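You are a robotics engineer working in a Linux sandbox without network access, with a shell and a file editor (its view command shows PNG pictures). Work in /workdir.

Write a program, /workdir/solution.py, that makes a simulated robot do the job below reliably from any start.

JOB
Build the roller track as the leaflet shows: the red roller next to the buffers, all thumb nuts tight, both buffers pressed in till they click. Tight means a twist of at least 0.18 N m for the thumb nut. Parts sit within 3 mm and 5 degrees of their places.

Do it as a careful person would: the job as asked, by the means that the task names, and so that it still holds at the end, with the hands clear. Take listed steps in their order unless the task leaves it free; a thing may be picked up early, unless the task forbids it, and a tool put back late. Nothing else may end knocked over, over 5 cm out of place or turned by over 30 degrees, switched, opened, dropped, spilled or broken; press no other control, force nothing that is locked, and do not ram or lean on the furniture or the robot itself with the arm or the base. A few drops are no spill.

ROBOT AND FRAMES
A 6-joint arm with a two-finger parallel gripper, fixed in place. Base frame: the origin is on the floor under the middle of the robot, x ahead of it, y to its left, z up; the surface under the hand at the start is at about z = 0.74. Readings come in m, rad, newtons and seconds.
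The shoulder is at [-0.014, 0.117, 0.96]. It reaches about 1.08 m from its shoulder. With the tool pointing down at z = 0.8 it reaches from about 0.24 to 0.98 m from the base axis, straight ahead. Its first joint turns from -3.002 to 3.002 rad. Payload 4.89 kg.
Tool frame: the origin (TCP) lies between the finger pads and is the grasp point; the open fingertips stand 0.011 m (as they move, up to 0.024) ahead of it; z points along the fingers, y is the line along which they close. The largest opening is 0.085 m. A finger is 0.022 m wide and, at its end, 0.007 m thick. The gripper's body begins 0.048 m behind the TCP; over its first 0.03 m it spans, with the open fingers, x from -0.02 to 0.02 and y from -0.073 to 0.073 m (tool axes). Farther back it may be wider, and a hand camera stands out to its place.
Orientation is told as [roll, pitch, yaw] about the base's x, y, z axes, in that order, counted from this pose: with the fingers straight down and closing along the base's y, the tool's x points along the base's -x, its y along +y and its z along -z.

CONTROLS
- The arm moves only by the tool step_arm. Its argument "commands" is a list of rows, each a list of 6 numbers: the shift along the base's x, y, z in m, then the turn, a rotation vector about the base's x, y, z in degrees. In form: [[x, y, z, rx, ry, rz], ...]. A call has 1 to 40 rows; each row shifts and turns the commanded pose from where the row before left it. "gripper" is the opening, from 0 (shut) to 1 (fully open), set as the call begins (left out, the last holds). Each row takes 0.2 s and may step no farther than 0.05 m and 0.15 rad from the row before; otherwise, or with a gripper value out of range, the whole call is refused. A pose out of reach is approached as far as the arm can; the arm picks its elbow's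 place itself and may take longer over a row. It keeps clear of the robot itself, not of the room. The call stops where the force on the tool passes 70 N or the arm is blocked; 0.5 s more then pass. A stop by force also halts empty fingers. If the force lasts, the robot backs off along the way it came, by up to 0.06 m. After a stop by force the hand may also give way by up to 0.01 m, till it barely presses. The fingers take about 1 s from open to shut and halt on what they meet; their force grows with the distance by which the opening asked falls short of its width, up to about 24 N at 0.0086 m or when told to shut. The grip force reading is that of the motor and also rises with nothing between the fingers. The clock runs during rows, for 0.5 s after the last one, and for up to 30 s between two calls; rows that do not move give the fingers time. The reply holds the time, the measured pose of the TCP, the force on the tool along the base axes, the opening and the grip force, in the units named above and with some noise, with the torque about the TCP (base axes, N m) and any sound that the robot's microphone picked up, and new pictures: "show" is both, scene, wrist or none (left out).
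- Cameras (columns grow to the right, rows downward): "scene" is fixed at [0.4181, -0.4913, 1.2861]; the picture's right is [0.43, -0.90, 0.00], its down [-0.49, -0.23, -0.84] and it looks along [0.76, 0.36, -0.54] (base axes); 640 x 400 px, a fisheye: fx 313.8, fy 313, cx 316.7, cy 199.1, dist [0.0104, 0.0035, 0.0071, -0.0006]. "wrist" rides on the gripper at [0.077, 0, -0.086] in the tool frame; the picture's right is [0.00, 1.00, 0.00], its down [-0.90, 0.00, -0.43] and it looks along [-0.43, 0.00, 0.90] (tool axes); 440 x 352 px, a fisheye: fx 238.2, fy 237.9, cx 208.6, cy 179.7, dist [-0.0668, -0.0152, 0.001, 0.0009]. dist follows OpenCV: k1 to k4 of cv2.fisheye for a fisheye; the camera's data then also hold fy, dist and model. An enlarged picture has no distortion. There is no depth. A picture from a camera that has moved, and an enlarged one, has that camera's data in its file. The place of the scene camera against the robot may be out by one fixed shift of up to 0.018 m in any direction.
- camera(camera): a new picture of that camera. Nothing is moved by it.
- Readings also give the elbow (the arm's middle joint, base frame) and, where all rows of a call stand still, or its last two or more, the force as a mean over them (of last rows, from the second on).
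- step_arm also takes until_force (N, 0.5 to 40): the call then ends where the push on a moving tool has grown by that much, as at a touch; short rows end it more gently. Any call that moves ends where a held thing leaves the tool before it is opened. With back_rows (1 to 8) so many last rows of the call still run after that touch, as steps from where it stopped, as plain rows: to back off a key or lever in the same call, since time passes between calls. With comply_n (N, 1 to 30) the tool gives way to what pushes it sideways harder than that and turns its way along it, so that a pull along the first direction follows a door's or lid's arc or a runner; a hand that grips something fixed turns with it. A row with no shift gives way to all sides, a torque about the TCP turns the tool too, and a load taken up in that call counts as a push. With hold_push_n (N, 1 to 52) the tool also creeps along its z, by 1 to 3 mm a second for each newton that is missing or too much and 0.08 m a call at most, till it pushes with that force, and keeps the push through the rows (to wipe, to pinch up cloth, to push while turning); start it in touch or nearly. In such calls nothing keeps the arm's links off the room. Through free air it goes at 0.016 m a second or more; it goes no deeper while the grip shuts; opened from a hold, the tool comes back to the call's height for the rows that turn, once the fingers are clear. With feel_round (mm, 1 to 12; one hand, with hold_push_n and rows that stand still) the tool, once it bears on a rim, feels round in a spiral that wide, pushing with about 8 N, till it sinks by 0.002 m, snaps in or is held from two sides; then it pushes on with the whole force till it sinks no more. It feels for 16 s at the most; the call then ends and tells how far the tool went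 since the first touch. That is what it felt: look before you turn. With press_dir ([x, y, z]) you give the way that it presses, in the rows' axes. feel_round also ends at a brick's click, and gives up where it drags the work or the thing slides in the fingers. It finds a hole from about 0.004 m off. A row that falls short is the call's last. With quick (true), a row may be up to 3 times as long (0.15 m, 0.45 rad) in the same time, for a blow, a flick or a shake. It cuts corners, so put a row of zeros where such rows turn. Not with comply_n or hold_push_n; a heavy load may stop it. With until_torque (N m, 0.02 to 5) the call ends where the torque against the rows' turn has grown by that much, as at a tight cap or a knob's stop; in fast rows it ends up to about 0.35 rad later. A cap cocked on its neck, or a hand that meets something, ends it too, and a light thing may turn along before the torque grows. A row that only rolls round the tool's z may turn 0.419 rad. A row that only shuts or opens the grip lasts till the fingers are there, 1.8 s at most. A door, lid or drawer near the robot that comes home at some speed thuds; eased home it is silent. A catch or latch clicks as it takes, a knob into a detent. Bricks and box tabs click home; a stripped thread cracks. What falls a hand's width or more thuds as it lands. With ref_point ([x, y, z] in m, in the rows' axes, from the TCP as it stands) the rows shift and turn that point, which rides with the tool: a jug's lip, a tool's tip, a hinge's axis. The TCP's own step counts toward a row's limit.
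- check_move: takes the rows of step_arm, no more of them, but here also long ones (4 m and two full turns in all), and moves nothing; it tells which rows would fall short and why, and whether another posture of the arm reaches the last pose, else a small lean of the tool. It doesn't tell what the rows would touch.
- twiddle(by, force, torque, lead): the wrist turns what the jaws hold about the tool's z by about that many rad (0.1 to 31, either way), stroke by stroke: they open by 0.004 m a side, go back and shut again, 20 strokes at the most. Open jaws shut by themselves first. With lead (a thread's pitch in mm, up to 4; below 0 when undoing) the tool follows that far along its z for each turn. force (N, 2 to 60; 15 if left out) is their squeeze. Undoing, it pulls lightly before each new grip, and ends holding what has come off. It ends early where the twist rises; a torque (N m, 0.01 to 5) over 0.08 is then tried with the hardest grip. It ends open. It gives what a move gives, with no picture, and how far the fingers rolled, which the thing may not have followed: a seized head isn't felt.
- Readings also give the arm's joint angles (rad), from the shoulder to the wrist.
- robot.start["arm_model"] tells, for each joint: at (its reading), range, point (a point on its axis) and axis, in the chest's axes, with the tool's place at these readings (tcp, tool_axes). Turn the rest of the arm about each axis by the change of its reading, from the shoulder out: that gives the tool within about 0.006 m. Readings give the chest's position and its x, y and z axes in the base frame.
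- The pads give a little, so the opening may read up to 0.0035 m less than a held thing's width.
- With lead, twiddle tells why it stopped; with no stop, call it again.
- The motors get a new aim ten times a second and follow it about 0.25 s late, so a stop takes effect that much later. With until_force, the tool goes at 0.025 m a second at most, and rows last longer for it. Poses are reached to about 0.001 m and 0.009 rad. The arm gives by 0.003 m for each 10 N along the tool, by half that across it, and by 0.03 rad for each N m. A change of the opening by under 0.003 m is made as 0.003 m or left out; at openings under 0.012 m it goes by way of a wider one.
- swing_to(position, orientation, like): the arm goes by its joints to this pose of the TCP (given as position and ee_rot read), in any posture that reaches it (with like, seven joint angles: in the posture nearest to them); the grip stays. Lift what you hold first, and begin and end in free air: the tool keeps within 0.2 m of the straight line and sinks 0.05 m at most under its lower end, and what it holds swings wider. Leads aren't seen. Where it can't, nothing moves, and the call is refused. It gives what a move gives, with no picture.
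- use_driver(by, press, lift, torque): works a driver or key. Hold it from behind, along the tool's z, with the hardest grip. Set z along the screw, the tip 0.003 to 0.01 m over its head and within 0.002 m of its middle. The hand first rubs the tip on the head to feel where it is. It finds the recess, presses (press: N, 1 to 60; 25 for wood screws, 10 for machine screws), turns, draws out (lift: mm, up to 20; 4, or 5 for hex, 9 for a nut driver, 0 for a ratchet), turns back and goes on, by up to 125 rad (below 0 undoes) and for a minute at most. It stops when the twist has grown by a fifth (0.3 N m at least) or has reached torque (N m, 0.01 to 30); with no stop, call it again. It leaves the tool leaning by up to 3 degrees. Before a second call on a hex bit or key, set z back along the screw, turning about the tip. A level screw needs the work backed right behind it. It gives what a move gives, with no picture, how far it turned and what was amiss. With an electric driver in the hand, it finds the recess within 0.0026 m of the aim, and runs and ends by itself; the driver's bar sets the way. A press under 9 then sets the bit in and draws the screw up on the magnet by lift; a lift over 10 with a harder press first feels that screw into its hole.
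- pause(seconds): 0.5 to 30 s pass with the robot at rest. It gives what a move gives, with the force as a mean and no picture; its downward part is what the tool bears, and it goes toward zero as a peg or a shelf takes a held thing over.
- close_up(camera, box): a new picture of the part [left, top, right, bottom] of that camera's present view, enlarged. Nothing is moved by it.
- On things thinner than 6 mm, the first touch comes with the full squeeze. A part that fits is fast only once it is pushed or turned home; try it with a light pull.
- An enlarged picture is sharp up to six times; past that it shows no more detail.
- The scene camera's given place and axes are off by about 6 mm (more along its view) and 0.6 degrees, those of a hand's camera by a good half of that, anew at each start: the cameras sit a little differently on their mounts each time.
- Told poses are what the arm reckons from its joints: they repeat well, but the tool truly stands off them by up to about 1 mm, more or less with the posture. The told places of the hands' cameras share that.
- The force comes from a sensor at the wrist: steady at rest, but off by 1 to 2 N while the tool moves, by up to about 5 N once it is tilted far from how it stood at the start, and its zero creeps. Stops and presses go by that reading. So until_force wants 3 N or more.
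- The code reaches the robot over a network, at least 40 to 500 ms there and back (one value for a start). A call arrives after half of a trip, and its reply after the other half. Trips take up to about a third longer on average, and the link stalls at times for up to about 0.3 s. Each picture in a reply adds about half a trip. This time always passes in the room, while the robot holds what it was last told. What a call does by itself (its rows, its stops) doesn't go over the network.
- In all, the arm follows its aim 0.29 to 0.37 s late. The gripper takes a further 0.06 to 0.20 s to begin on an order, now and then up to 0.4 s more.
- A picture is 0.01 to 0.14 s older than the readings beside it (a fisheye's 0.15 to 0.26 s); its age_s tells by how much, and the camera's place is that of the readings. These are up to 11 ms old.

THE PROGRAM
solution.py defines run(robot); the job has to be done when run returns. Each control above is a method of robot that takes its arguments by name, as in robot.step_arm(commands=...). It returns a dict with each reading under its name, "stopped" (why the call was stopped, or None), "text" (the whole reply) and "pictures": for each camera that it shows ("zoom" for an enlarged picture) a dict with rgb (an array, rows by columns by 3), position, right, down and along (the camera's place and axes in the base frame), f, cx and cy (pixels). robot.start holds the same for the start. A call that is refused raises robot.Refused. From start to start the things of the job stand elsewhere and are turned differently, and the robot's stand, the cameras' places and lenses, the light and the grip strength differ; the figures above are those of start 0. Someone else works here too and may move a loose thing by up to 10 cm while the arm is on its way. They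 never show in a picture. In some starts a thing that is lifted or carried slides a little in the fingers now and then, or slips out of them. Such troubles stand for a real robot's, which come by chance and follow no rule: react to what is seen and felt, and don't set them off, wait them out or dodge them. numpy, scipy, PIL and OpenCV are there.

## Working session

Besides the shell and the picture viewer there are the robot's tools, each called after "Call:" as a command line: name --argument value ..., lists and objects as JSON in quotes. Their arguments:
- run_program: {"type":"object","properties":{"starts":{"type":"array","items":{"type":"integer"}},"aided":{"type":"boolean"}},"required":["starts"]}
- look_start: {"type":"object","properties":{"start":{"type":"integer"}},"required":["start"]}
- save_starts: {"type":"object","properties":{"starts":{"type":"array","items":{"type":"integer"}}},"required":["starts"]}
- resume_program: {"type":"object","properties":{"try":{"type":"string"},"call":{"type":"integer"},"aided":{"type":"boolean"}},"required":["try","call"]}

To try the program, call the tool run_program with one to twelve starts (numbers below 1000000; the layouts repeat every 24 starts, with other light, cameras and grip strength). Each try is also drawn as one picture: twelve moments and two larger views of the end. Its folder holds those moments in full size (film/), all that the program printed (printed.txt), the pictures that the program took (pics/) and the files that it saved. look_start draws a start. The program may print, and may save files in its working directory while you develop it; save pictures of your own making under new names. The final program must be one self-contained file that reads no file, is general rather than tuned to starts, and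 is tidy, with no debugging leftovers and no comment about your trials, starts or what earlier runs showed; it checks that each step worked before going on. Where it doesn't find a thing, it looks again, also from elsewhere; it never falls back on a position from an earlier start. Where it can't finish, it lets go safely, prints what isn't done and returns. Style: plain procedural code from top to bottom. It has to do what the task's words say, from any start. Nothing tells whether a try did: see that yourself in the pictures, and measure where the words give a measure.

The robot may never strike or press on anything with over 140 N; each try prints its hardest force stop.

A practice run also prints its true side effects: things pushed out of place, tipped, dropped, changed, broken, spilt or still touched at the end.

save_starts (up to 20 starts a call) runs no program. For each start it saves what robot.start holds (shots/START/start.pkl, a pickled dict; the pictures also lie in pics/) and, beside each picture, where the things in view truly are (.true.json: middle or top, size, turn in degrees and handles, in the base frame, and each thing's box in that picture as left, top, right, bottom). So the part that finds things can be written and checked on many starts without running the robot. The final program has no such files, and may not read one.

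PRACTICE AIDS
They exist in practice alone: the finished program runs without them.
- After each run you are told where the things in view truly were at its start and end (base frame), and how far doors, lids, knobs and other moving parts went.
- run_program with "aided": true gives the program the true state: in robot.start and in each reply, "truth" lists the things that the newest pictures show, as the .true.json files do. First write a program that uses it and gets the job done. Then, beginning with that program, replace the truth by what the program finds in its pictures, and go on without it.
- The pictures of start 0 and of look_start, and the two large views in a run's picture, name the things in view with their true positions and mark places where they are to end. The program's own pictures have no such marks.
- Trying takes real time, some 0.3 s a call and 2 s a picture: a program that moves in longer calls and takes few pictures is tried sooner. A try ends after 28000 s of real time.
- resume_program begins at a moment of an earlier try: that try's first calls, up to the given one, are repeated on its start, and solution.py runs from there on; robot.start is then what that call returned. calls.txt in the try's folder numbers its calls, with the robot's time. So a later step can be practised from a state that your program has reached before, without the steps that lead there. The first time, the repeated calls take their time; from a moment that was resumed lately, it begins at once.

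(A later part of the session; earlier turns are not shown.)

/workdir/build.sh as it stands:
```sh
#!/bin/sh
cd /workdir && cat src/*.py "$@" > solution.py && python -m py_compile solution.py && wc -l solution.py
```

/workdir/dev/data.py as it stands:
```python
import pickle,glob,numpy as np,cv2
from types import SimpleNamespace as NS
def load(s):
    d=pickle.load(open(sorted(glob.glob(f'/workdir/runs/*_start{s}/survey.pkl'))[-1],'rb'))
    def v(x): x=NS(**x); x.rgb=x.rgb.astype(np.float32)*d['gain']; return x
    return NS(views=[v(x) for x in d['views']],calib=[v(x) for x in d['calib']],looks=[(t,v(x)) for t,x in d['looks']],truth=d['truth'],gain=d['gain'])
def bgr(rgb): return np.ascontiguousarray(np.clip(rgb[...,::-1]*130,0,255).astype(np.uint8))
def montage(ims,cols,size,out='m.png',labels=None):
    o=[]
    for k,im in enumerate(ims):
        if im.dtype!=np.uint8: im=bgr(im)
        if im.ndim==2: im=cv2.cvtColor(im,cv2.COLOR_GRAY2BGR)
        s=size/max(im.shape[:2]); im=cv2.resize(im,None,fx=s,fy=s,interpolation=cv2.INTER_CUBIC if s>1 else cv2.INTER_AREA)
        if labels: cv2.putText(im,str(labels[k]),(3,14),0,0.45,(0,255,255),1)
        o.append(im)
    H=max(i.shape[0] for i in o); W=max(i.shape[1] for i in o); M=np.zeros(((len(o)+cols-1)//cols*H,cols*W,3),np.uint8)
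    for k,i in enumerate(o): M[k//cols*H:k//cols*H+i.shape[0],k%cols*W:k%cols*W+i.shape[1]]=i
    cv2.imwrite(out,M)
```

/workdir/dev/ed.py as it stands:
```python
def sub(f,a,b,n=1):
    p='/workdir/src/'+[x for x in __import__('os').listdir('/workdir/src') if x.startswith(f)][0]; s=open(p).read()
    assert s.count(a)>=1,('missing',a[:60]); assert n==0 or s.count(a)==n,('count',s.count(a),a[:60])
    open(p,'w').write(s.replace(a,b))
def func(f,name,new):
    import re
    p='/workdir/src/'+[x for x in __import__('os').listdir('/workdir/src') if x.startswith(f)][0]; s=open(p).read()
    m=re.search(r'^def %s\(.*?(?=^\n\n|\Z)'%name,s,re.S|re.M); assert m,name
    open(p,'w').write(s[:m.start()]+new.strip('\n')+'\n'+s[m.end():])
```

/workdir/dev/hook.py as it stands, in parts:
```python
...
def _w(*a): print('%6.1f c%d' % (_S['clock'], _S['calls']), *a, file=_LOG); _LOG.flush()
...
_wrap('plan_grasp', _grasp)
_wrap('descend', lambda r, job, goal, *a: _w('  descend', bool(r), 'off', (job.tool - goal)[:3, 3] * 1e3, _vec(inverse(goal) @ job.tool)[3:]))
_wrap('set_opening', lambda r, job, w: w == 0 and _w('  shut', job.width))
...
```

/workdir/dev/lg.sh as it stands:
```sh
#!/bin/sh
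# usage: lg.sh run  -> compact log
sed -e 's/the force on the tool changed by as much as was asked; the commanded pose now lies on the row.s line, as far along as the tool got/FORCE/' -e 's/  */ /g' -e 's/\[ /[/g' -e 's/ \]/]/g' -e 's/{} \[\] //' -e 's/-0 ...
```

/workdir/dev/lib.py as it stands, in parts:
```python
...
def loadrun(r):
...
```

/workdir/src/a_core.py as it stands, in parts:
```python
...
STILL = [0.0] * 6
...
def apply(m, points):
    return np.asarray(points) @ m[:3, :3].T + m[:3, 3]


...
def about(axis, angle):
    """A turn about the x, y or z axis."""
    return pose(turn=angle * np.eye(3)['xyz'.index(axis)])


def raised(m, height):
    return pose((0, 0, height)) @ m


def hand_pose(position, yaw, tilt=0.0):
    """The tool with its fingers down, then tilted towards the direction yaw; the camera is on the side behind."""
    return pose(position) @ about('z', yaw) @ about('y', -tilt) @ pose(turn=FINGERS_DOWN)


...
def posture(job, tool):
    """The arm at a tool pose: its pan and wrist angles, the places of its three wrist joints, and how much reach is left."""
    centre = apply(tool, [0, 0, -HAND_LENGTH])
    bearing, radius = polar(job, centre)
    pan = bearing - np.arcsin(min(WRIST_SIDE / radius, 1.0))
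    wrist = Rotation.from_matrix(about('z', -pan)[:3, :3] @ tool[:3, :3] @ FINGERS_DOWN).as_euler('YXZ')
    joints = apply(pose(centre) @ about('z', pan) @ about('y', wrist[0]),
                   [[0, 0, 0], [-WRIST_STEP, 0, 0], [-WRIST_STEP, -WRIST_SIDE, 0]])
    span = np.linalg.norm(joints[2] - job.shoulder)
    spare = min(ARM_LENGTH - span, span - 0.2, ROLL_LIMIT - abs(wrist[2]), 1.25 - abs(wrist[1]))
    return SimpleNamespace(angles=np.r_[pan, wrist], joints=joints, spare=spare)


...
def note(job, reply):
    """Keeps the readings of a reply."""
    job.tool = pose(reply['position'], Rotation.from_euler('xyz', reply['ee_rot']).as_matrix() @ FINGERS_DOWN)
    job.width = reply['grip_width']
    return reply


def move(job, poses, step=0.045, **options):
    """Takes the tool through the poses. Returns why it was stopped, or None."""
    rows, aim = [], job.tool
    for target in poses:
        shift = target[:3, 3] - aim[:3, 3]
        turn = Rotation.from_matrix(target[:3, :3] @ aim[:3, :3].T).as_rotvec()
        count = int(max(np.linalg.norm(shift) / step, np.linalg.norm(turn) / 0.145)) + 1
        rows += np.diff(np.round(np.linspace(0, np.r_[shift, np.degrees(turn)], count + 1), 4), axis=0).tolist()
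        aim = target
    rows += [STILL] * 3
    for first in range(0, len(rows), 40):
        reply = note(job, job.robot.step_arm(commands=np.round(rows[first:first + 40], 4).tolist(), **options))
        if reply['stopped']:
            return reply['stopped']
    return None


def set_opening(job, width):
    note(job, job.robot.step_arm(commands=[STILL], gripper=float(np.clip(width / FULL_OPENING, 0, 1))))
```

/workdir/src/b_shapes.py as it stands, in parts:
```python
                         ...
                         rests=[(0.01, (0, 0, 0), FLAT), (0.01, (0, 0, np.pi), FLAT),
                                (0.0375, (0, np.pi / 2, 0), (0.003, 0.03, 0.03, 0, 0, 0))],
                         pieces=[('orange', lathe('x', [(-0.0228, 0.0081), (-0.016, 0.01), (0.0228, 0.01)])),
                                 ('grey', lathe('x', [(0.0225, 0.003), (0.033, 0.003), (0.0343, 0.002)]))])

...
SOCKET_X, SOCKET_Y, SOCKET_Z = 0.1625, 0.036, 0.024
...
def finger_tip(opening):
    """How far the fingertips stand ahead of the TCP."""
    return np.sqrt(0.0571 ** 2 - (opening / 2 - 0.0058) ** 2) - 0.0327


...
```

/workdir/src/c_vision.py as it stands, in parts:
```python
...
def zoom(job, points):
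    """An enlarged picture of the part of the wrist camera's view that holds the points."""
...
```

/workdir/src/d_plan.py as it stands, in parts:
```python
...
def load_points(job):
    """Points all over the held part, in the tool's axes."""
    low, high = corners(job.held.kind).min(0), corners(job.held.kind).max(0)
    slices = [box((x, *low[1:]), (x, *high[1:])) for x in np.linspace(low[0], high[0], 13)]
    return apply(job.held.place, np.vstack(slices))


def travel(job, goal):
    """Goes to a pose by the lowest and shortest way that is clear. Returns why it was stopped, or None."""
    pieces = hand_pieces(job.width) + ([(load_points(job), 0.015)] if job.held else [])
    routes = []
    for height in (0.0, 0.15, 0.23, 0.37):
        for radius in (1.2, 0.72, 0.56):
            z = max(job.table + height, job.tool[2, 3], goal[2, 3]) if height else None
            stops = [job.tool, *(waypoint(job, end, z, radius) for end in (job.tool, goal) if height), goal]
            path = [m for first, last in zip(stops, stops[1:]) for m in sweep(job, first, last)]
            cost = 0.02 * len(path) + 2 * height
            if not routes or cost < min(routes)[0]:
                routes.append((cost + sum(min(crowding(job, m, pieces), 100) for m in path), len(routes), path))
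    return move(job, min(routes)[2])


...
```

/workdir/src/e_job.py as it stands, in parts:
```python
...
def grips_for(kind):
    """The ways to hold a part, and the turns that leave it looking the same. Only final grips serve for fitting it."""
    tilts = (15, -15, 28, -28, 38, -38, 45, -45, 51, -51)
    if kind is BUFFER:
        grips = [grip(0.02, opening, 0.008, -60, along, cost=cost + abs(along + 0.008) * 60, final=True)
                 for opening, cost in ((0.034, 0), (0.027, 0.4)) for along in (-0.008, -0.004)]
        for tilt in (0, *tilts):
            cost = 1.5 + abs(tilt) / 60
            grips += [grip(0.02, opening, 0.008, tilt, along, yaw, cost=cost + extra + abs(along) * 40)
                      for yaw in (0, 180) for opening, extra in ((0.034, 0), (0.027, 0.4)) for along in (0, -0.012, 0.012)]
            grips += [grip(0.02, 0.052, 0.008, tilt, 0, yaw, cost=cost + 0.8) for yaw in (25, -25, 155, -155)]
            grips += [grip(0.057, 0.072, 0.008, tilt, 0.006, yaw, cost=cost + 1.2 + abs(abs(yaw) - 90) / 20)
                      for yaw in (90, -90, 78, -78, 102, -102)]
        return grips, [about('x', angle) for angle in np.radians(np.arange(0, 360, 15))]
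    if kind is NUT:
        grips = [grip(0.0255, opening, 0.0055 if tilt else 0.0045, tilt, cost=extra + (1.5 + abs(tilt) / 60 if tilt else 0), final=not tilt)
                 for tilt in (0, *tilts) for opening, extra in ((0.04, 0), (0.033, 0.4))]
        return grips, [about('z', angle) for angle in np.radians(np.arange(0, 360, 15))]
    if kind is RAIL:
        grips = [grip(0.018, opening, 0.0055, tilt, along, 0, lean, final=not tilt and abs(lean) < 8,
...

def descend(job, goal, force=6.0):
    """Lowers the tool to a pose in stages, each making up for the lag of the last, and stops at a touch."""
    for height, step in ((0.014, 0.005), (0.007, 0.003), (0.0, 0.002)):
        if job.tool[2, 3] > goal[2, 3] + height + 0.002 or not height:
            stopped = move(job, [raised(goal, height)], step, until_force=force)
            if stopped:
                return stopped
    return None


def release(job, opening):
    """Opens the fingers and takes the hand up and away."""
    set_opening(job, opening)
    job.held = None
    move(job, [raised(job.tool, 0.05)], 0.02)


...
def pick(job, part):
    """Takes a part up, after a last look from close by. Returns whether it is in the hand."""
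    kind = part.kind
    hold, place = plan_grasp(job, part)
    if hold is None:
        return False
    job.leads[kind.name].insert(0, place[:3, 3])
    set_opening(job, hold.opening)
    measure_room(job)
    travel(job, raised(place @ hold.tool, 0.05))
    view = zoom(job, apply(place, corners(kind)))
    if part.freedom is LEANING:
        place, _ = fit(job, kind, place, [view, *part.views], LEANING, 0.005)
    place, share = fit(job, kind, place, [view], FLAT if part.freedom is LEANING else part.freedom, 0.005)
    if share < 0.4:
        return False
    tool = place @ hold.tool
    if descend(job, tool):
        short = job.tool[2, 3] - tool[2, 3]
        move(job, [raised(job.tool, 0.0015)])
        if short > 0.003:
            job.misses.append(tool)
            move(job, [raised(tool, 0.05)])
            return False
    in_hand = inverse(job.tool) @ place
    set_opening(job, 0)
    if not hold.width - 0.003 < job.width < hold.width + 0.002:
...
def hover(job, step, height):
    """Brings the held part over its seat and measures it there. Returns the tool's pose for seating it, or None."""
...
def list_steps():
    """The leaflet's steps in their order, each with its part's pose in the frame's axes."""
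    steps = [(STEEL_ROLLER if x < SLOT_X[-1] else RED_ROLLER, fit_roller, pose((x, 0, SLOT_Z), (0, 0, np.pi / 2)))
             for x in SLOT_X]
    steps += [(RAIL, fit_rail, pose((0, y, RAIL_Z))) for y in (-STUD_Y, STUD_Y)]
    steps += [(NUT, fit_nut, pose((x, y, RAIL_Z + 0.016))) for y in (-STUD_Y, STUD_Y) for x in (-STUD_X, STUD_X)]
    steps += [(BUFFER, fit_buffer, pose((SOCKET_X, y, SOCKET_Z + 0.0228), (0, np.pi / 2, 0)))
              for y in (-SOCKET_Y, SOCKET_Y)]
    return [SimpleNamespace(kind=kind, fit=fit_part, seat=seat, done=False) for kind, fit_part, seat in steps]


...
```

View /workdir/start0/pics/000_scene.png

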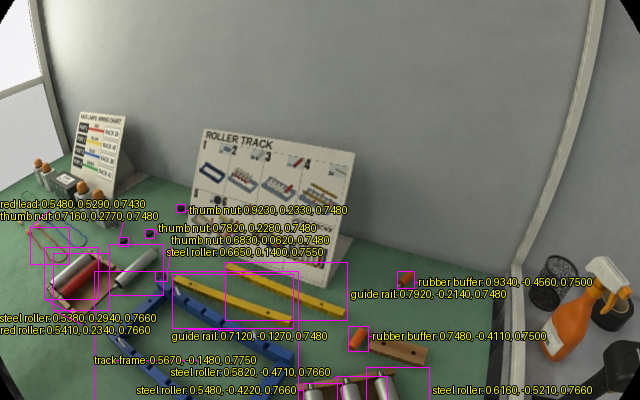

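```bash
cd /workdir && ls runs | tail -30; ls runs/021*; dev/lg.sh 021 200 | tail -80; cat dev/lib.py; cat dev/show.py
```

```text
008_start0
009_start0
010_start0
011_start0
012_start0
013_start0
013_start3
014_start0
014_start3
015_start24
015_start25
015_start26
015_start27
015_start28
015_start29
015_start30
015_start31
015_start32
015_start33
015_start34
015_start35
016_start0
017_start0
018_start0
018_start1
018_start5
018_start7
019_start0
020_start0
021_start0
calls.txt
dev.pkl
film
film.png
log.txt
pics
printed.txt
solution.py
state12.pkl
views1.pkl
views5.pkl
2518.4 c268 fit 176 identify buffer share 0.26 moved [-1.63 -0.54 0 0 0 2.23] at [747.67 -52.62 749.93]
2518.4 c268 fit 177 identify buffer share 0.09 moved [20.93 -2.99 -4.24 0 0 -0.] at [744.71 -53.69 756.51]
2518.4 c268 fit 178 identify buffer share 0.10 moved [-7.33 2.82 0 0 0 12.53] at [750.11 -25.59 749.93]
2518.4 c268 fit 179 identify buffer share 0.06 moved [-4.95 -5.76 0 0 0 17.81] at [749.35 -12.99 749.93]
2518.4 c268 fit 180 identify buffer share 0.02 moved [-31.1 5.07 -5.1 0 0 -0.] at [742.87 -17.69 808.53]
2518.4 c268 fit 181 identify buffer share 0.02 moved [-2.78 -0.43 0 0. 0 10.45] at [745.77 -68.95 749.93]
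2518.4 c268 fit 182 identify buffer share 0.13 moved [-2.63 -0.21 0 0 0 1.3] at [746.08 -63.51 749.93]
2518.4 c268 fit 183 identify buffer share 0.11 moved [7.37 -2.85 8.57 0 0 -0.] at [744.71 -52.87 770.07]
2525.2 c270 search buffer 1 0.90@0.738,-0.412
2531.5 c274 fit 184 identify buffer share 0.46 moved [-8.4 -0.25 0 0 0. 0.5] at [745.82 -413.71 749.93]
2531.5 c274 fit 185 identify buffer share 0.45 moved [0.83 -0.46 0 0 0 0.04] at [738.24 -413.09 749.93]
2531.5 c274 fit 186 identify buffer share 0.10 moved [38.27 0.2 -0.12 0 0 -0.] at [735.44 -411.41 739.16]
2531.5 c274 fit 187 identify buffer share 0.39 moved [-12.91 0.63 0 0 0 0.05] at [738.29 -413.28 749.93]
2531.5 c274 fit 188 identify buffer share 0.38 moved [8.43 -0.45 0 0 0 -0.49] at [733.91 -412.32 749.93]
2531.5 c274 fit 189 identify buffer share 0.09 moved [14.49 1.74 -9.36 0 0 -0.] at [732.45 -412.46 762.94]
2531.5 c274 fit 190 identify buffer share 0.47 moved [3.62 -0.28 0 0 0. 0.56] at [745.81 -413.68 749.93]
2531.5 c274 fit 191 identify buffer share 0.48 moved [-4.03 0.12 0 0 0 0.11] at [745.37 -413.77 749.93]
2531.5 c274 fit 192 identify buffer share 0.11 moved [41.01 0.37 -5.42 0 0. -0.] at [752.45 -414.59 736.42]
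2531.5 c274 fit 193 identify buffer share 0.28 moved [-19.19 0.32 0 0 0 -1.33] at [732.71 -411.98 749.93]
2531.5 c274 fit 194 identify buffer share 0.20 moved [6.63 0.26 0 0 0 -4.13] at [720.44 -409.23 749.93]
2531.5 c274 fit 195 identify buffer share 0.12 moved [31.57 4.78 -14.91 0 0 -0.] at [725.57 -414.33 745.86]
2531.5 c274 fit 196 identify buffer share 0.24 moved [-3.21 0.18 0 0 0. -2.24] at [764.27 -417.41 749.93]
2531.5 c274 fit 197 identify buffer share 0.46 moved [-14.96 -0.25 0 0 0 0.21] at [746.36 -414.32 749.93]
2531.5 c274 fit 198 identify buffer share 0.12 moved [16.5 1.34 5.7 0 0 -0.] at [753.14 -415.69 760.94]
2580.7 c297 search leaflet 12 0.85@0.935,-0.090
2580.7 c297 survey None
2580.7 c297 search buffer 12 0.85@0.745,-0.415 0.75@0.752,-0.042 0.35@0.840,1.050
2596.5 c299 search buffer 1 0.89@0.750,-0.042
2602.2 c303 fit 199 identify buffer share 0.33 moved [0.72 0.4 0 0 0 5.69] at [749.73 -41.72 749.93]
2602.2 c303 fit 200 identify buffer share 0.15 moved [-1.05 0.44 0 0 0 2.07] at [750.62 -41.54 749.93]
2602.2 c303 fit 201 identify buffer share 0.07 moved [-12.59 5.36 4.7 0 0 -0.] at [740.26 -31.63 790.02]
2602.2 c303 fit 202 identify buffer share 0.35 moved [-11.27 0.41 0 0 0 5.68] at [749.73 -41.71 749.93]
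2602.2 c303 fit 203 identify buffer share 0.19 moved [10.91 0.09 0 0 0 4.09] at [750.27 -41.45 749.93]
2602.2 c303 fit 204 identify buffer share 0.09 moved [12.81 -1.34 -4.35 0 0 -0.] at [747.38 -29.88 764.63]
2602.2 c303 fit 205 identify buffer share 0.03 moved [-6.41 0.99 0 0. 0 7.53] at [745.83 -60.46 749.93]
2602.2 c303 fit 206 identify buffer share 0.09 moved [0.73 0.27 0 0 0 0.88] at [748.05 -55.09 749.93]
2602.2 c303 fit 207 identify buffer share 0.09 moved [18.64 -2.59 -3.96 0 0 -0.] at [744.51 -53.35 758.79]
2602.2 c303 fit 208 identify buffer share 0.09 moved [-5.39 3.21 0 0 0 13.85] at [750.07 -23.62 749.93]
2602.2 c303 fit 209 identify buffer share 0.06 moved [-7.48 -7.14 0 0 0 21.66] at [748.43 -10.26 749.93]
2602.2 c303 fit 210 identify buffer share 0.02 moved [-30.1 5.02 -5.24 0 0. -0.] at [743.04 -17.83 807.53]
2602.2 c303 fit 211 identify buffer share 0.03 moved [-3.75 -0.86 0 0. 0 11.99] at [746.03 -69.98 749.93]
2602.2 c303 fit 212 identify buffer share 0.16 moved [-3.93 -0.58 0 0 0 1.99] at [745.95 -62.16 749.93]
2602.2 c303 fit 213 identify buffer share 0.12 moved [8.46 -2.67 8.65 0 0. -0.] at [744.69 -52.76 768.97]
2608.8 c305 search buffer 1 0.90@0.740,-0.412
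2615.3 c309 fit 214 identify buffer share 0.48 moved [-5.92 0.3 0 0 0. 0.29] at [745.78 -413.82 749.93]
2615.3 c309 fit 215 identify buffer share 0.46 moved [-1.19 -0.98 0 0 0 0.15] at [738.66 -413.26 749.93]
2615.3 c309 fit 216 identify buffer share 0.11 moved [40.42 1.17 2.31 0 0 -0.] at [735.34 -411.92 737.01]
2615.3 c309 fit 217 identify buffer share 0.40 moved [-10.86 1.23 0 0 0 0.37] at [738.67 -413.51 749.93]
2615.3 c309 fit 218 identify buffer share 0.39 moved [6.01 -1.11 0 0 0 0.41] at [733.91 -412.55 749.93]
2615.3 c309 fit 219 identify buffer share 0.09 moved [38.44 0.75 -9.43 0 0 -0.] at [735.16 -411.47 738.99]
2615.3 c309 fit 220 identify buffer share 0.49 moved [6.12 0.25 0 0 0. 0.51] at [745.75 -413.76 749.93]
2615.3 c309 fit 221 identify buffer share 0.45 moved [-6.5 -0.52 0 0 0 -0.18] at [745.33 -413.96 749.93]
2615.3 c309 fit 222 identify buffer share 0.10 moved [41.15 0.94 -3.46 0 0 -0.] at [752.88 -414.78 736.28]
2615.3 c309 fit 223 identify buffer share 0.31 moved [-18.64 0.87 0 0 0 -1.29] at [734.58 -412.42 749.93]
2615.3 c309 fit 224 identify buffer share 0.17 moved [1.76 0.11 0 0 0 -5.5] at [718.12 -408.53 749.93]
2615.3 c309 fit 225 identify buffer share 0.09 moved [14.6 2.33 -18.81 0 0 -0.] at [732.3 -412.57 762.83]
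2615.3 c309 fit 226 identify buffer share 0.23 moved [-0.41 0.76 0 0 0. -2.43] at [763.91 -417.49 749.93]
2615.3 c309 fit 227 identify buffer share 0.42 moved [-13.96 -0.78 0 0 0 -0.01] at [749.75 -415.01 749.93]
2615.3 c309 fit 228 identify buffer share 0.12 moved [22.82 2.82 5.94 0 0 -0.] at [755.11 -417.09 754.61]
2626.2 c310 reply {'out of reach, approached as far as the arm can': 'row 34 (row 34: joint 3 at its end (1 is at the shoulder); short by 0.032 m and 0.0 rad)'} [] [0.5942, 0.7067, 0.9768] [-0.2, -0.3
2627.5 c311 reply {'out of reach, approached as far as the arm can': 'row 1 (row 1: joint 3 at its end (1 is at the shoulder); short by 0.038 m and 0.0 rad)'} [] [0.595, 0.7074, 0.9765] [-0.1, -0.3, 2
2627.5 c312 search buffer 1 0.45@0.843,1.048
2630.3 c314 reply {'out of reach, approached as far as the arm can': 'row 1 (row 1: joint 3 at its end (1 is at the shoulder); short by 0.038 m and 0.0 rad)'} [] [0.5956, 0.7089, 0.9758] [0.3, -1.3, 1
2630.3 c316 fit 229 identify buffer share 0.21 moved [-10.45 -6.3 0 0 0 20.45] at [836.6 1036.82 749.93]
2630.3 c316 fit 230 identify buffer share 0.24 moved [8.95 4.87 0 0. 0 21.85] at [837.19 1038.8 749.93]
2630.3 c316 fit 231 identify buffer share 0.14 moved [0.93 -2.87 1.02 0 0. 0.] at [816.33 1016.32 776.5]
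2630.3 c316 fit 232 identify buffer share 0.24 moved [-5.53 0.26 0 0 0 -36.48] at [847.98 1050.96 749.93]
2630.3 c316 fit 233 identify buffer share 0.17 moved [3.71 1.06 0 0. 0 -35.] at [850.21 1050.72 749.93]
2630.3 c316 fit 234 identify buffer share 0.14 moved [0.37 -3.02 -11.79 0 0 -0.] at [815.71 1015.78 777.07]
2630.3 c316 fit 235 identify buffer share 0.17 moved [-1.44 4.32 0 0. 0 -8.23] at [828.7 1044.52 749.93]
2630.3 c316 fit 236 identify buffer share 0.11 moved [-2.92 -1.9 0 0. 0 -0.97] at [833.69 1044.61 749.93]
2630.3 c316 fit 237 identify buffer share 0.20 moved [-1.03 -7.85 -7.19 0 0 -0.] at [801.32 1001.89 778.46]
2630.3 c316 fit 238 identify buffer share 0.24 moved [-7.83 -6.74 0 0 0. -34.81] at [859.87 1049.75 749.93]
2630.3 c316 fit 239 identify buffer share 0.26 moved [3.65 9.87 0 0 0 -35.52] at [865.06 1049.13 749.93]
2630.3 c316 fit 240 identify buffer share 0.06 moved [0.5 0.59 -9.35 0 0 0.] at [826.4 1026.13 776.93]
2630.3 c316 fit 241 identify buffer share 0.20 moved [10.83 4.76 0 0. 0 -9.85] at [828.72 1045.04 749.93]
2630.3 c316 fit 242 identify buffer share 0.15 moved [-15.36 -3.68 0 0. 0 -8.87] at [833.18 1046.37 749.93]
2630.3 c316 fit 243 identify buffer share 0.18 moved [-1.19 -7.91 4.58 0 0 -0.] at [801.15 1001.73 778.62]
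2630.3 c316 STEP buffer False
2633.7 c317 reply {'out of reach, approached as far as the arm can': 'row 1 (row 1: joint 3 at its end (1 is at the shoulder); short by 0.011 m and 0.0 rad)'} [] [0.5952, 0.7074, 0.9849] [-0.1, -0.3, 
import sys,glob; sys.path.insert(0,'/workdir/dev')
from data import *
exec(''.join(open(f).read() for f in sorted(glob.glob('/workdir/src/*.py'))))
np.set_printoptions(precision=2,suppress=True,linewidth=220)
def loadjob(s):
    D=load(s)
    for v in D.views+D.calib+[v for t,v in D.looks]: v.opening=0.085; v.rgb=cv2.GaussianBlur(v.rgb,(0,0),0.6)
    job=NS(mount=np.eye(4),table=0.74,shoulder=np.array([0.06,0,0.96]),lens=D.views[0],gain=D.gain,bench=np.ones(MAP_SHAPE,bool))
    return job,D
def draw(job,kind,place,view,reach=0.0015,scale=2):
    im=cv2.resize(bgr(view.rgb),None,fx=scale,fy=scale,interpolation=cv2.INTER_CUBIC); clear=clear_pixels(job,view)
    for c in cv2.findContours(cv2.resize((clear<0.5).astype(np.uint8),None,fx=scale,fy=scale),cv2.RETR_LIST,cv2.CHAIN_APPROX_NONE)[0]: cv2.polylines(im,[c],True,(255,0,255))
    rows=measure_edges(job,kind,place,view,clear,reach)
    if len(rows):
      for r,u in zip(rows,project(job,view,apply(place,rows[:,:3]))):
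        cv2.circle(im,tuple(np.rint((u+.5)*scale-.5).astype(int).tolist()),1,(255,0,0) if np.isnan(r[6]) else (0,255,255) if abs(r[6])<0.0005+.5*r[7] else (0,0,255),-1)
    return im
def vec(m): v=as_vector(m); return np.r_[v[:3]*1e3,np.degrees(v[3:])]
import pickle,os
from PIL import Image
def rundir(r):
    g=glob.glob('/workdir/runs/%s*'%r); return g[0]
def loadrun(r):
    d=rundir(r); R=NS(**pickle.load(open(d+'/dev.pkl','rb'))); R.dir=d; R.cache={}
    files=sorted([f for f in glob.glob(d+'/pics/*.png') if not os.path.basename(f).startswith('000')],key=lambda f:int(os.path.basename(f).split('_')[0]))
    lines=[l.split() for l in open(d+'/calls.txt')]
    calls=[int(l[0]) for l in lines if l[3] in('camera','close_up')]
    off=R.__dict__.get('ncalls') and len(lines)-R.ncalls or (193 if '020_' in d else 0)
    calls=[c-off for c in calls if c>off]
    R.files=dict(zip(calls,files[-len(calls):]))
    return R
def getview(R,n):
    if n not in R.cache:
        f=R.files[n]
        raw=np.asarray(Image.open(f).convert('RGB'))
        R.cache[n]=NS(**R.views[n],raw=raw,rgb=cv2.GaussianBlur(raw.astype(np.float32),(0,0),0.6)*R.gain)
    return R.cache[n]
KINDS={k.name:k for k in (STEEL_ROLLER,RED_ROLLER,RAIL,NUT,BUFFER,FRAME)}
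def getfit(R,i):
    F=NS(**R.fits[i]); F.kind=KINDS[F.kind] if isinstance(F.kind,str) else NS(pieces=F.kind,rims=[])
    F.job=NS(mount=F.mount,table=F.table,shoulder=np.array([-0.014,0.117,0.96]),gain=R.gain,bench=R.bench); F.views=[getview(R,n) for n in F.views]
    return F
def drawfit(F,place=None,reach=0.001,size=420):
    ims=[]
    for view in F.views:
        scale=size/view.rgb.shape[0]
        im=cv2.resize(bgr(view.rgb),None,fx=scale,fy=scale,interpolation=cv2.INTER_CUBIC); clear=clear_pixels(F.job,view,F.load)
        for c in cv2.findContours(cv2.resize((clear<0.5).astype(np.uint8),None,fx=scale,fy=scale),cv2.RETR_LIST,cv2.CHAIN_APPROX_NONE)[0]: cv2.polylines(im,[c],True,(255,0,255))
        p=F.place if place is None else place
        rows=measure_edges(F.job,F.kind,p,view,clear,reach)
        if len(rows):
          for r,u in zip(rows,project(F.job,view,apply(p,rows[:,:3]))):
            cv2.circle(im,tuple(np.rint((u+.5)*scale-.5).astype(int).tolist()),1,(255,0,0) if np.isnan(r[6]) else (0,255,255) if abs(r[6])<0.0005+.5*r[7] else (0,0,255),-1)
        ims.append(im)
    return ims
def sheet(ims,out='/tmp/o.png',cols=3):
    h=max(i.shape[0] for i in ims); w=max(i.shape[1] for i in ims); rows=(len(ims)+cols-1)//cols
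    S=np.zeros((rows*h,cols*w,3),np.uint8)
    for k,i in enumerate(ims): S[k//cols*h:k//cols*h+i.shape[0],k%cols*w:k%cols*w+i.shape[1]]=i
    cv2.imwrite(out,S)
exec(open('/workdir/dev/lib.py').read())
ims=[]
for a in sys.argv[2:]:
    if ':' in a: R=loadrun(a.split(':')[0]); a=a.split(':')[1]
    F=getfit(R,int(a))
    for im in drawfit(F):
        cv2.putText(im,'%s %s %.2f'%(a,F.who,F.share),(4,14),0,0.5,(255,255,255),1); ims.append(im)
sheet(ims,cols=int(sys.argv[1]))
```

```bash
cd /workdir && grep -n "body" runs/021_start0/log.txt | cut -c1-330 | head -20; grep -n "grasp\|pick\|put_down\|shut" runs/021_start0/log.txt | cut -c1-200 | head -30; python - <<'E'
import pickle
d=pickle.load(open('/workdir/shots/0/start.pkl','rb'))
print(d['arm_model']); print(d['joint angles'])
E
grep -h "body" runs/*/log.txt | cut -c1-260 | wc -l;  grep -l "body" runs/*/log.txt
```

```text
142:2253.4 c161    reply  {'out of reach, approached as far as the arm can': "row 38 (row 38: the arm would meet the robot's body; short by 0.004 m and 0.052 rad)"} [] [0.6103, -0.0547, 1.1095] [-0.7, 0.8, 5.2] 0.0184
143:2254.8 c162    reply  {'out of reach, approached as far as the arm can': "row 1 (row 1: the arm would meet the robot's body; short by 0.004 m and 0.052 rad)"} [] [0.6103, -0.0547, 1.1096] [-0.8, 1.1, 5.2] 0.0184
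144:2256.1 c163    reply  {'out of reach, approached as far as the arm can': "row 1 (row 1: the arm would meet the robot's body; short by 0.009 m and 0.035 rad)"} [] [0.6102, -0.0545, 1.1083] [-0.5, 0.9, 5.0] 0.0184
146:2258.2 c165    reply  {'out of reach, approached as far as the arm can': "row 1 (row 1: the arm would meet the robot's body; short by 0.029 m and 0.0 rad)"} [] [0.6103, -0.0547, 1.1095] [-0.5, 1.4, 4.7] 0.0184
148:2273.9 c168    reply  {'out of reach, approached as far as the arm can': "row 27 (row 27: the arm would meet the robot's body; short by 0.003 m and 0.07 rad)"} [] [0.6029, -0.0653, 1.1096] [-1.9, 0.9, 6.6] 0.0184
149:2275.3 c169    reply  {'out of reach, approached as far as the arm can': "row 1 (row 1: the arm would meet the robot's body; short by 0.004 m and 0.07 rad)"} [] [0.6029, -0.0654, 1.1095] [-1.8, 0.9, 6.6] 0.0184
150:2277.0 c170    reply  {'out of reach, approached as far as the arm can': "row 2 (row 2: the arm would meet the robot's body; short by 0.01 m and 0.052 rad)"} [] [0.6029, -0.0622, 1.0999] [-1.8, 0.8, 7.0] 0.0184
166:2338.7 c193    reply  {'out of reach, approached as far as the arm can': "row 23 (row 23: the arm would meet the robot's body; short by 0.002 m and 0.052 rad)"} [] [0.6112, 0.0642, 1.1103] [-0.5, 1.3, 5.1] 0.0184
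167:2340.1 c194    reply  {'out of reach, approached as far as the arm can': "row 1 (row 1: the arm would meet the robot's body; short by 0.002 m and 0.052 rad)"} [] [0.6112, 0.0642, 1.1104] [-0.4, 1.2, 5.0] 0.0184
168:2343.1 c195    reply  {'out of reach, approached as far as the arm can': "row 5 (row 5: the arm would meet the robot's body; short by 0.009 m and 0.035 rad)"} [] [0.6109, 0.0584, 1.0699] [-0.7, 1.5, 5.0] 0.0184
170:2345.2 c197    reply  {'out of reach, approached as far as the arm can': "row 1 (row 1: the arm would meet the robot's body; short by 0.03 m and 0.0 rad)"} [] [0.6108, 0.0584, 1.0699] [-0.6, 1.5, 4.9] 0.0184
174:2362.5 c200    reply  {'out of reach, approached as far as the arm can': "row 27 (row 27: the arm would meet the robot's body; short by 0.004 m and 0.07 rad)"} [] [0.6034, -0.0691, 1.1102] [-2.4, 0.0, 5.9] 0.0184
175:2363.8 c201    reply  {'out of reach, approached as far as the arm can': "row 1 (row 1: the arm would meet the robot's body; short by 0.004 m and 0.07 rad)"} [] [0.6034, -0.0692, 1.1101] [-2.3, 0.2, 5.8] 0.0184
176:2366.0 c202    reply  {'out of reach, approached as far as the arm can': "row 3 (row 3: the arm would meet the robot's body; short by 0.01 m and 0.052 rad)"} [] [0.6032, -0.0633, 1.0912] [-2.0, 1.4, 6.9] 0.0184
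40:1997.8 c56   grasp cost 2.77 crowd 0.00 open 52 final False tilt 28 r 0.987 spare 0.040 [ -5.73   2.67  18.57  -6.11 -27.55 -24.5 ]
41:2006.0 c59   fit 33 pick buffer share 0.63 moved [-2.24 -0.28 -0.   -0.    0.   -0.22] at [ 931.31 -458.72  749.93]
43:2017.2 c63   shut 0.0184
44:2019.9 c64  pick buffer True 0.0184
47:2041.4 c71  put_down None
137:2218.2 c152   grasp cost 0.00 crowd 0.00 open 34 final True tilt 60 r 0.724 spare 0.192 [ 5.64  0.   13.65  0.   60.    0.  ]
138:2230.4 c155   fit 109 pick buffer share 0.87 moved [ 2.51 -5.14 -0.   -0.   -0.   -3.23] at [ 751.81 -228.7   749.93]
140:2241.1 c159   shut 0.0184
141:2243.9 c160  pick buffer True 0.0184
156:2298.9 c178  put_down None
161:2309.1 c184   grasp cost 0.00 crowd 0.00 open 34 final True tilt 60 r 0.670 spare 0.065 [ 5.64  0.   13.65  0.   60.    0.  ]
162:2318.8 c187   fit 117 pick buffer share 0.89 moved [ 0.79 -1.02 -0.    0.   -0.    1.44] at [723.14 107.21 749.93]
164:2329.9 c191   shut 0.0184
165:2332.6 c192  pick buffer True 0.0184
182:2387.9 c210  put_down None
215:2411.1 c222   grasp cost 2.70 crowd 0.00 open 72 final False tilt 0 r 0.800 spare 0.131 [ 6.    0.   11.69  0.    0.   90.  ]
216:2421.7 c225   fit 153 pick buffer share 0.63 moved [ 7.48 -2.12 -0.   -0.    0.    1.34] at [ 738.8  -408.8   749.93]
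219:2433.9 c230  pick buffer False 0.0724
{'at': [0.562, 0.22619, 0.0, 1.50273, 1.72857, 1.5708, 0.56147], 'range': [[-2.96706, 2.96706], [-1.65806, 1.95477], [0.0, 0.0], [0.03491, 2.86234], [-1.15192, 4.76475], [-2.96706, 2.96706], [-3.05433, 3.05433]], 'point': [[0.06, 0.0, 0.0], [-0.0135, 0.1168, 0.0], [-0.0135, 0.1168, 0.0], [0.1369, 0.0567, 0.4142], [0.4645, 0.263, 0.3524], [0.3969, 0.3705, 0.3524], [0.4814, 0.4237, 0.2524]], 'axis': [[0.0, 0.0, 1.0], [-0.5328, 0.8462, 0.0], [0.0, 0.0, 0.0], [-0.5328, 0.8462, 0.0], [0.5328, -0.8462, 0.0], [-0.8462, -0.5328, 0.0004], [-0.0003, -0.0002, -1.0]], 'slides': [False, False, False, False, False, False, False], 'tcp': [0.4814, 0.4237, 0.1103], 'tool_axes': [[-1.0, -0.0004, 0.0003], [-0.0004, 1.0, -0.0002], [-0.0003, -0.0002, -1.0]]}
[0.562, 0.227, 0.0, 1.503, 1.728, 1.571, 0.562]
14
runs/021_start0/log.txt
```

View /workdir/runs/021_start0/film.png

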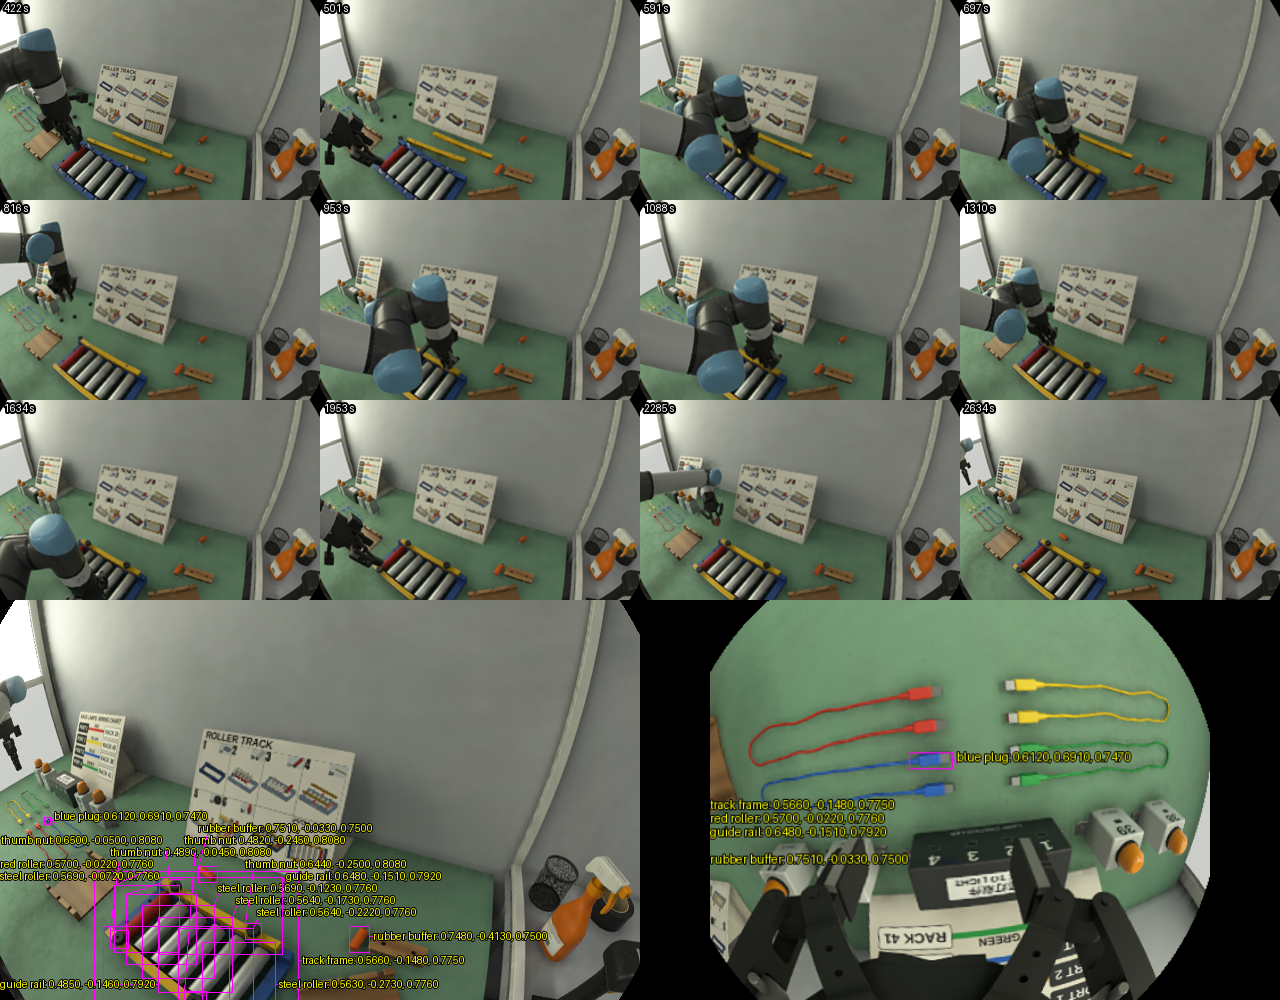

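```bash
cd /workdir && sed -n '678,684p' runs/021_start0/calls.txt | cut -c1-400; sed -n '136,146p' runs/021_start0/log.txt | cut -c1-220; python - <<'E'
exec(open('/workdir/dev/lib.py').read())
R=loadrun('021')
job=NS(shoulder=np.array([0.06,0,0.96]))
for n,v in R.views.items():
    if 150<n<210: a=posture(job,v['tool']); print(n,v['tool'][:3,3],np.degrees(a.angles),a.spare)
E
```

```text
678 2239.2 s step_arm
679 2241.1 s step_arm
680 2243.9 s step_arm
681 2253.4 s step_arm
682 2254.8 s step_arm
683 2256.1 s step_arm
684 2256.6 s camera
2218.2 c152   fit 108 identify buffer share 0.15 moved [11.28 -3.33  7.6   0.    0.   -0.  ] at [ 741.2  -240.    766.16]
2218.2 c152   grasp cost 0.00 crowd 0.00 open 34 final True tilt 60 r 0.724 spare 0.192 [ 5.64  0.   13.65  0.   60.    0.  ]
2230.4 c155   fit 109 pick buffer share 0.87 moved [ 2.51 -5.14 -0.   -0.   -0.   -3.23] at [ 751.81 -228.7   749.93]
2239.2 c158   descend False off [-0.22  0.26 -0.08] [-0.04 -0.07  0.02]
2241.1 c159   shut 0.0184
2243.9 c160  pick buffer True 0.0184
2253.4 c161    reply  {'out of reach, approached as far as the arm can': "row 38 (row 38: the arm would meet the robot's body; short by 0.004 m and 0.052 rad)"} [] [0.6103, -0.0547, 1.1095] [-0.7, 0.8, 5.2] 0.0184
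2254.8 c162    reply  {'out of reach, approached as far as the arm can': "row 1 (row 1: the arm would meet the robot's body; short by 0.004 m and 0.052 rad)"} [] [0.6103, -0.0547, 1.1096] [-0.8, 1.1, 5.2] 0.0184
2256.1 c163    reply  {'out of reach, approached as far as the arm can': "row 1 (row 1: the arm would meet the robot's body; short by 0.009 m and 0.035 rad)"} [] [0.6102, -0.0545, 1.1083] [-0.5, 0.9, 5.0] 0.0184
2256.1 c164   fit 110 frame_in_place assembly share 0.00 moved [ 0.  0.  0.  0. -0. -0.] at [ 566.62 -147.15  739.93]
2258.2 c165    reply  {'out of reach, approached as far as the arm can': "row 1 (row 1: the arm would meet the robot's body; short by 0.029 m and 0.0 rad)"} [] [0.6103, -0.0547, 1.1095] [-0.5, 1.4, 4.7] 0.0184
152 [ 0.74 -0.2   0.98] [-23.52  -6.82 -10.01 -54.4 ] 0.1924049061211438
155 [ 0.75 -0.22  0.81] [-11.99   1.26 -60.32  88.55] 0.19462997047253028
164 [ 0.61 -0.05  1.11] [ -2.83 108.78 -41.8  -18.18] 0.03848475721960731
167 [ 0.58 -0.15  0.97] [-30.     0.     0.    28.11] 0.2944136737596065
171 [ 0.6  -0.06  1.1 ] [-13.69  90.42 -15.81 -30.12] 0.004490384523231472
181 [0.73 0.12 0.98] [-1.18  0.01 -0.16 40.49] 0.1918701327282899
184 [0.69 0.12 0.97] [  0.3  -11.34  -4.22 -20.67] 0.27810398785021484
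187 [0.72 0.11 0.81] [ 11.26  49.69 -39.6   28.3 ] 0.06332729037684948
196 [0.61 0.06 1.07] [  7.87 110.43 -38.77 -25.54] 0.038276363427627635
199 [ 0.59 -0.15  0.97] [-30.41  -0.21  -0.15  28.92] 0.2970923321506091
203 [ 0.6  -0.06  1.09] [-13.27  91.32 -17.05 -30.2 ] 0.007003103341677752
```

```bash
cd /workdir && cat > /tmp/e.py <<'E'
exec(open('/workdir/dev/ed.py').read())
sub('b', """(0.0375, (0, np.pi / 2, 0), (0.003""", """(0.0375, (0, -np.pi / 2, 0), (0.003""")
sub('b', """[(-0.0228, 0.0081), (-0.016, 0.01), (0.0228, 0.01)]""", """[(0.0228, 0.0081), (0.016, 0.01), (-0.0228, 0.01)]""")
sub('b', """[(0.0225, 0.003), (0.033, 0.003), (0.0343, 0.002)]""", """[(-0.0225, 0.003), (-0.033, 0.003), (-0.0343, 0.002)]""")
sub('e', """cost=cost + abs(along + 0.008) * 60, final=True)
                 for opening, cost in ((0.034, 0), (0.027, 0.4)) for along in (-0.008, -0.004)]""", """cost=cost + abs(along - 0.008) * 60, final=True)
                 for opening, cost in ((0.034, 0), (0.027, 0.4)) for along in (0.008, 0.004)]""")
sub('e', "tilt, 0.006, yaw", "tilt, -0.006, yaw")
sub('e', "(0, np.pi / 2, 0)))\n              for y in (-SOCKET_Y", "(0, -np.pi / 2, 0)))\n              for y in (-SOCKET_Y")
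sub('a', "ROLL_LIMIT - abs(wrist[2]), 1.25 - abs(wrist[1]))", "ROLL_LIMIT - abs(wrist[2]), 1.25 - abs(wrist[1]), 1.25 - wrist[0])")
sub('a', '''        if reply['stopped']:
            return reply['stopped']
    return None
''', '''        if reply['stopped']:
            return False
    return np.linalg.norm((job.tool - aim)[:3, 3]) < 0.004
''')
sub('a', "Returns why it was stopped, or None.", "Returns whether it got to the last.")
sub('d', "Returns why it was stopped, or None.", "Returns whether it got there.")
func('e', 'descend', '''
def descend(job, goal, force=6.0):
    """Lowers the tool to a pose in stages, each making up for the lag of the last. Returns False if it touches first."""
    for height, step in ((0.014, 0.005), (0.007, 0.003), (0.0, 0.002)):
        if job.tool[2, 3] > goal[2, 3] + height + 0.002 or not height:
            if not move(job, [raised(goal, height)], step, until_force=force):
                return False
    return True
''')
sub('e', "    if descend(job, tool):\n", "    if not descend(job, tool):\n")
sub('e', """    travel(job, raised(place @ hold.tool, 0.05))
""", """    if not travel(job, raised(place @ hold.tool, 0.05)):
        job.misses.append(place @ hold.tool)
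        return False
""")
E
python /tmp/e.py; sed -i "s/_w('  descend', bool(r)/_w('  descend', 'free' if r else 'TOUCH'/" dev/hook.py
cat > dev/exp3.py <<'E'

_ls = list_steps
def list_steps(): return _ls()[-2:]
def _r(job, tag, reply, tool):
    _w('   EXP', tag, (job.tool - tool)[:3, 3] * 1e3, reply['contact_force'], reply['torque'], reply.get('heard'), reply['grip_width'])
def fit_buffer(job, step):
    tool = hover(job, step, 0.025)
    if tool is None:
        return False
    descend(job, raised(tool, -0.004))
    zoom(job, apply(job.tool, load_points(job)))
    if job.tool[2, 3] > tool[2, 3] + 0.009:
        reply = note(job, job.robot.step_arm(commands=[STILL] * 3, hold_push_n=8, feel_round=3, press_dir=[0, 0, -1]))
        _r(job, 'feel', reply, tool)
    for k in range(8):
        reply = note(job, job.robot.step_arm(commands=[[0, 0, -0.0005, 0, 0, 0]] * 3 + [STILL] * 3))
        _r(job, 'push', reply, tool)
        if reply['contact_force'][2] > 30 or reply.get('heard') or (step is job.steps[1] and reply['contact_force'][2] > 6): break
    zoom(job, apply(job.tool, load_points(job)))
    move(job, [raised(job.tool, 0.001)])
    release(job, 0.03)
    set_opening(job, 0)
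    top = apply(job.frame @ step.seat, [0.0228, 0, 0])
    tool = hand_pose(top + [0, 0, finger_tip(0)], np.arctan2(job.frame[1, 0], job.frame[0, 0]) + np.pi / 2)
    if abs(posture(job, tool).angles[3]) > np.pi / 2: tool = tool @ about('z', np.pi)
    travel(job, raised(tool, 0.03))
    descend(job, raised(tool, -0.004), 4)
    for k in range(12):
        reply = note(job, job.robot.step_arm(commands=[[0, 0, -0.0005, 0, 0, 0]] * 3 + [STILL] * 3))
        _r(job, 'tip', reply, tool)
        if reply['contact_force'][2] > 35: break
    move(job, [raised(job.tool, 0.05)], 0.01)
    set_opening(job, 0.04)
    return True
E
./build.sh dev/hook.py dev/exp3.py
```

```text
1263 solution.py
```

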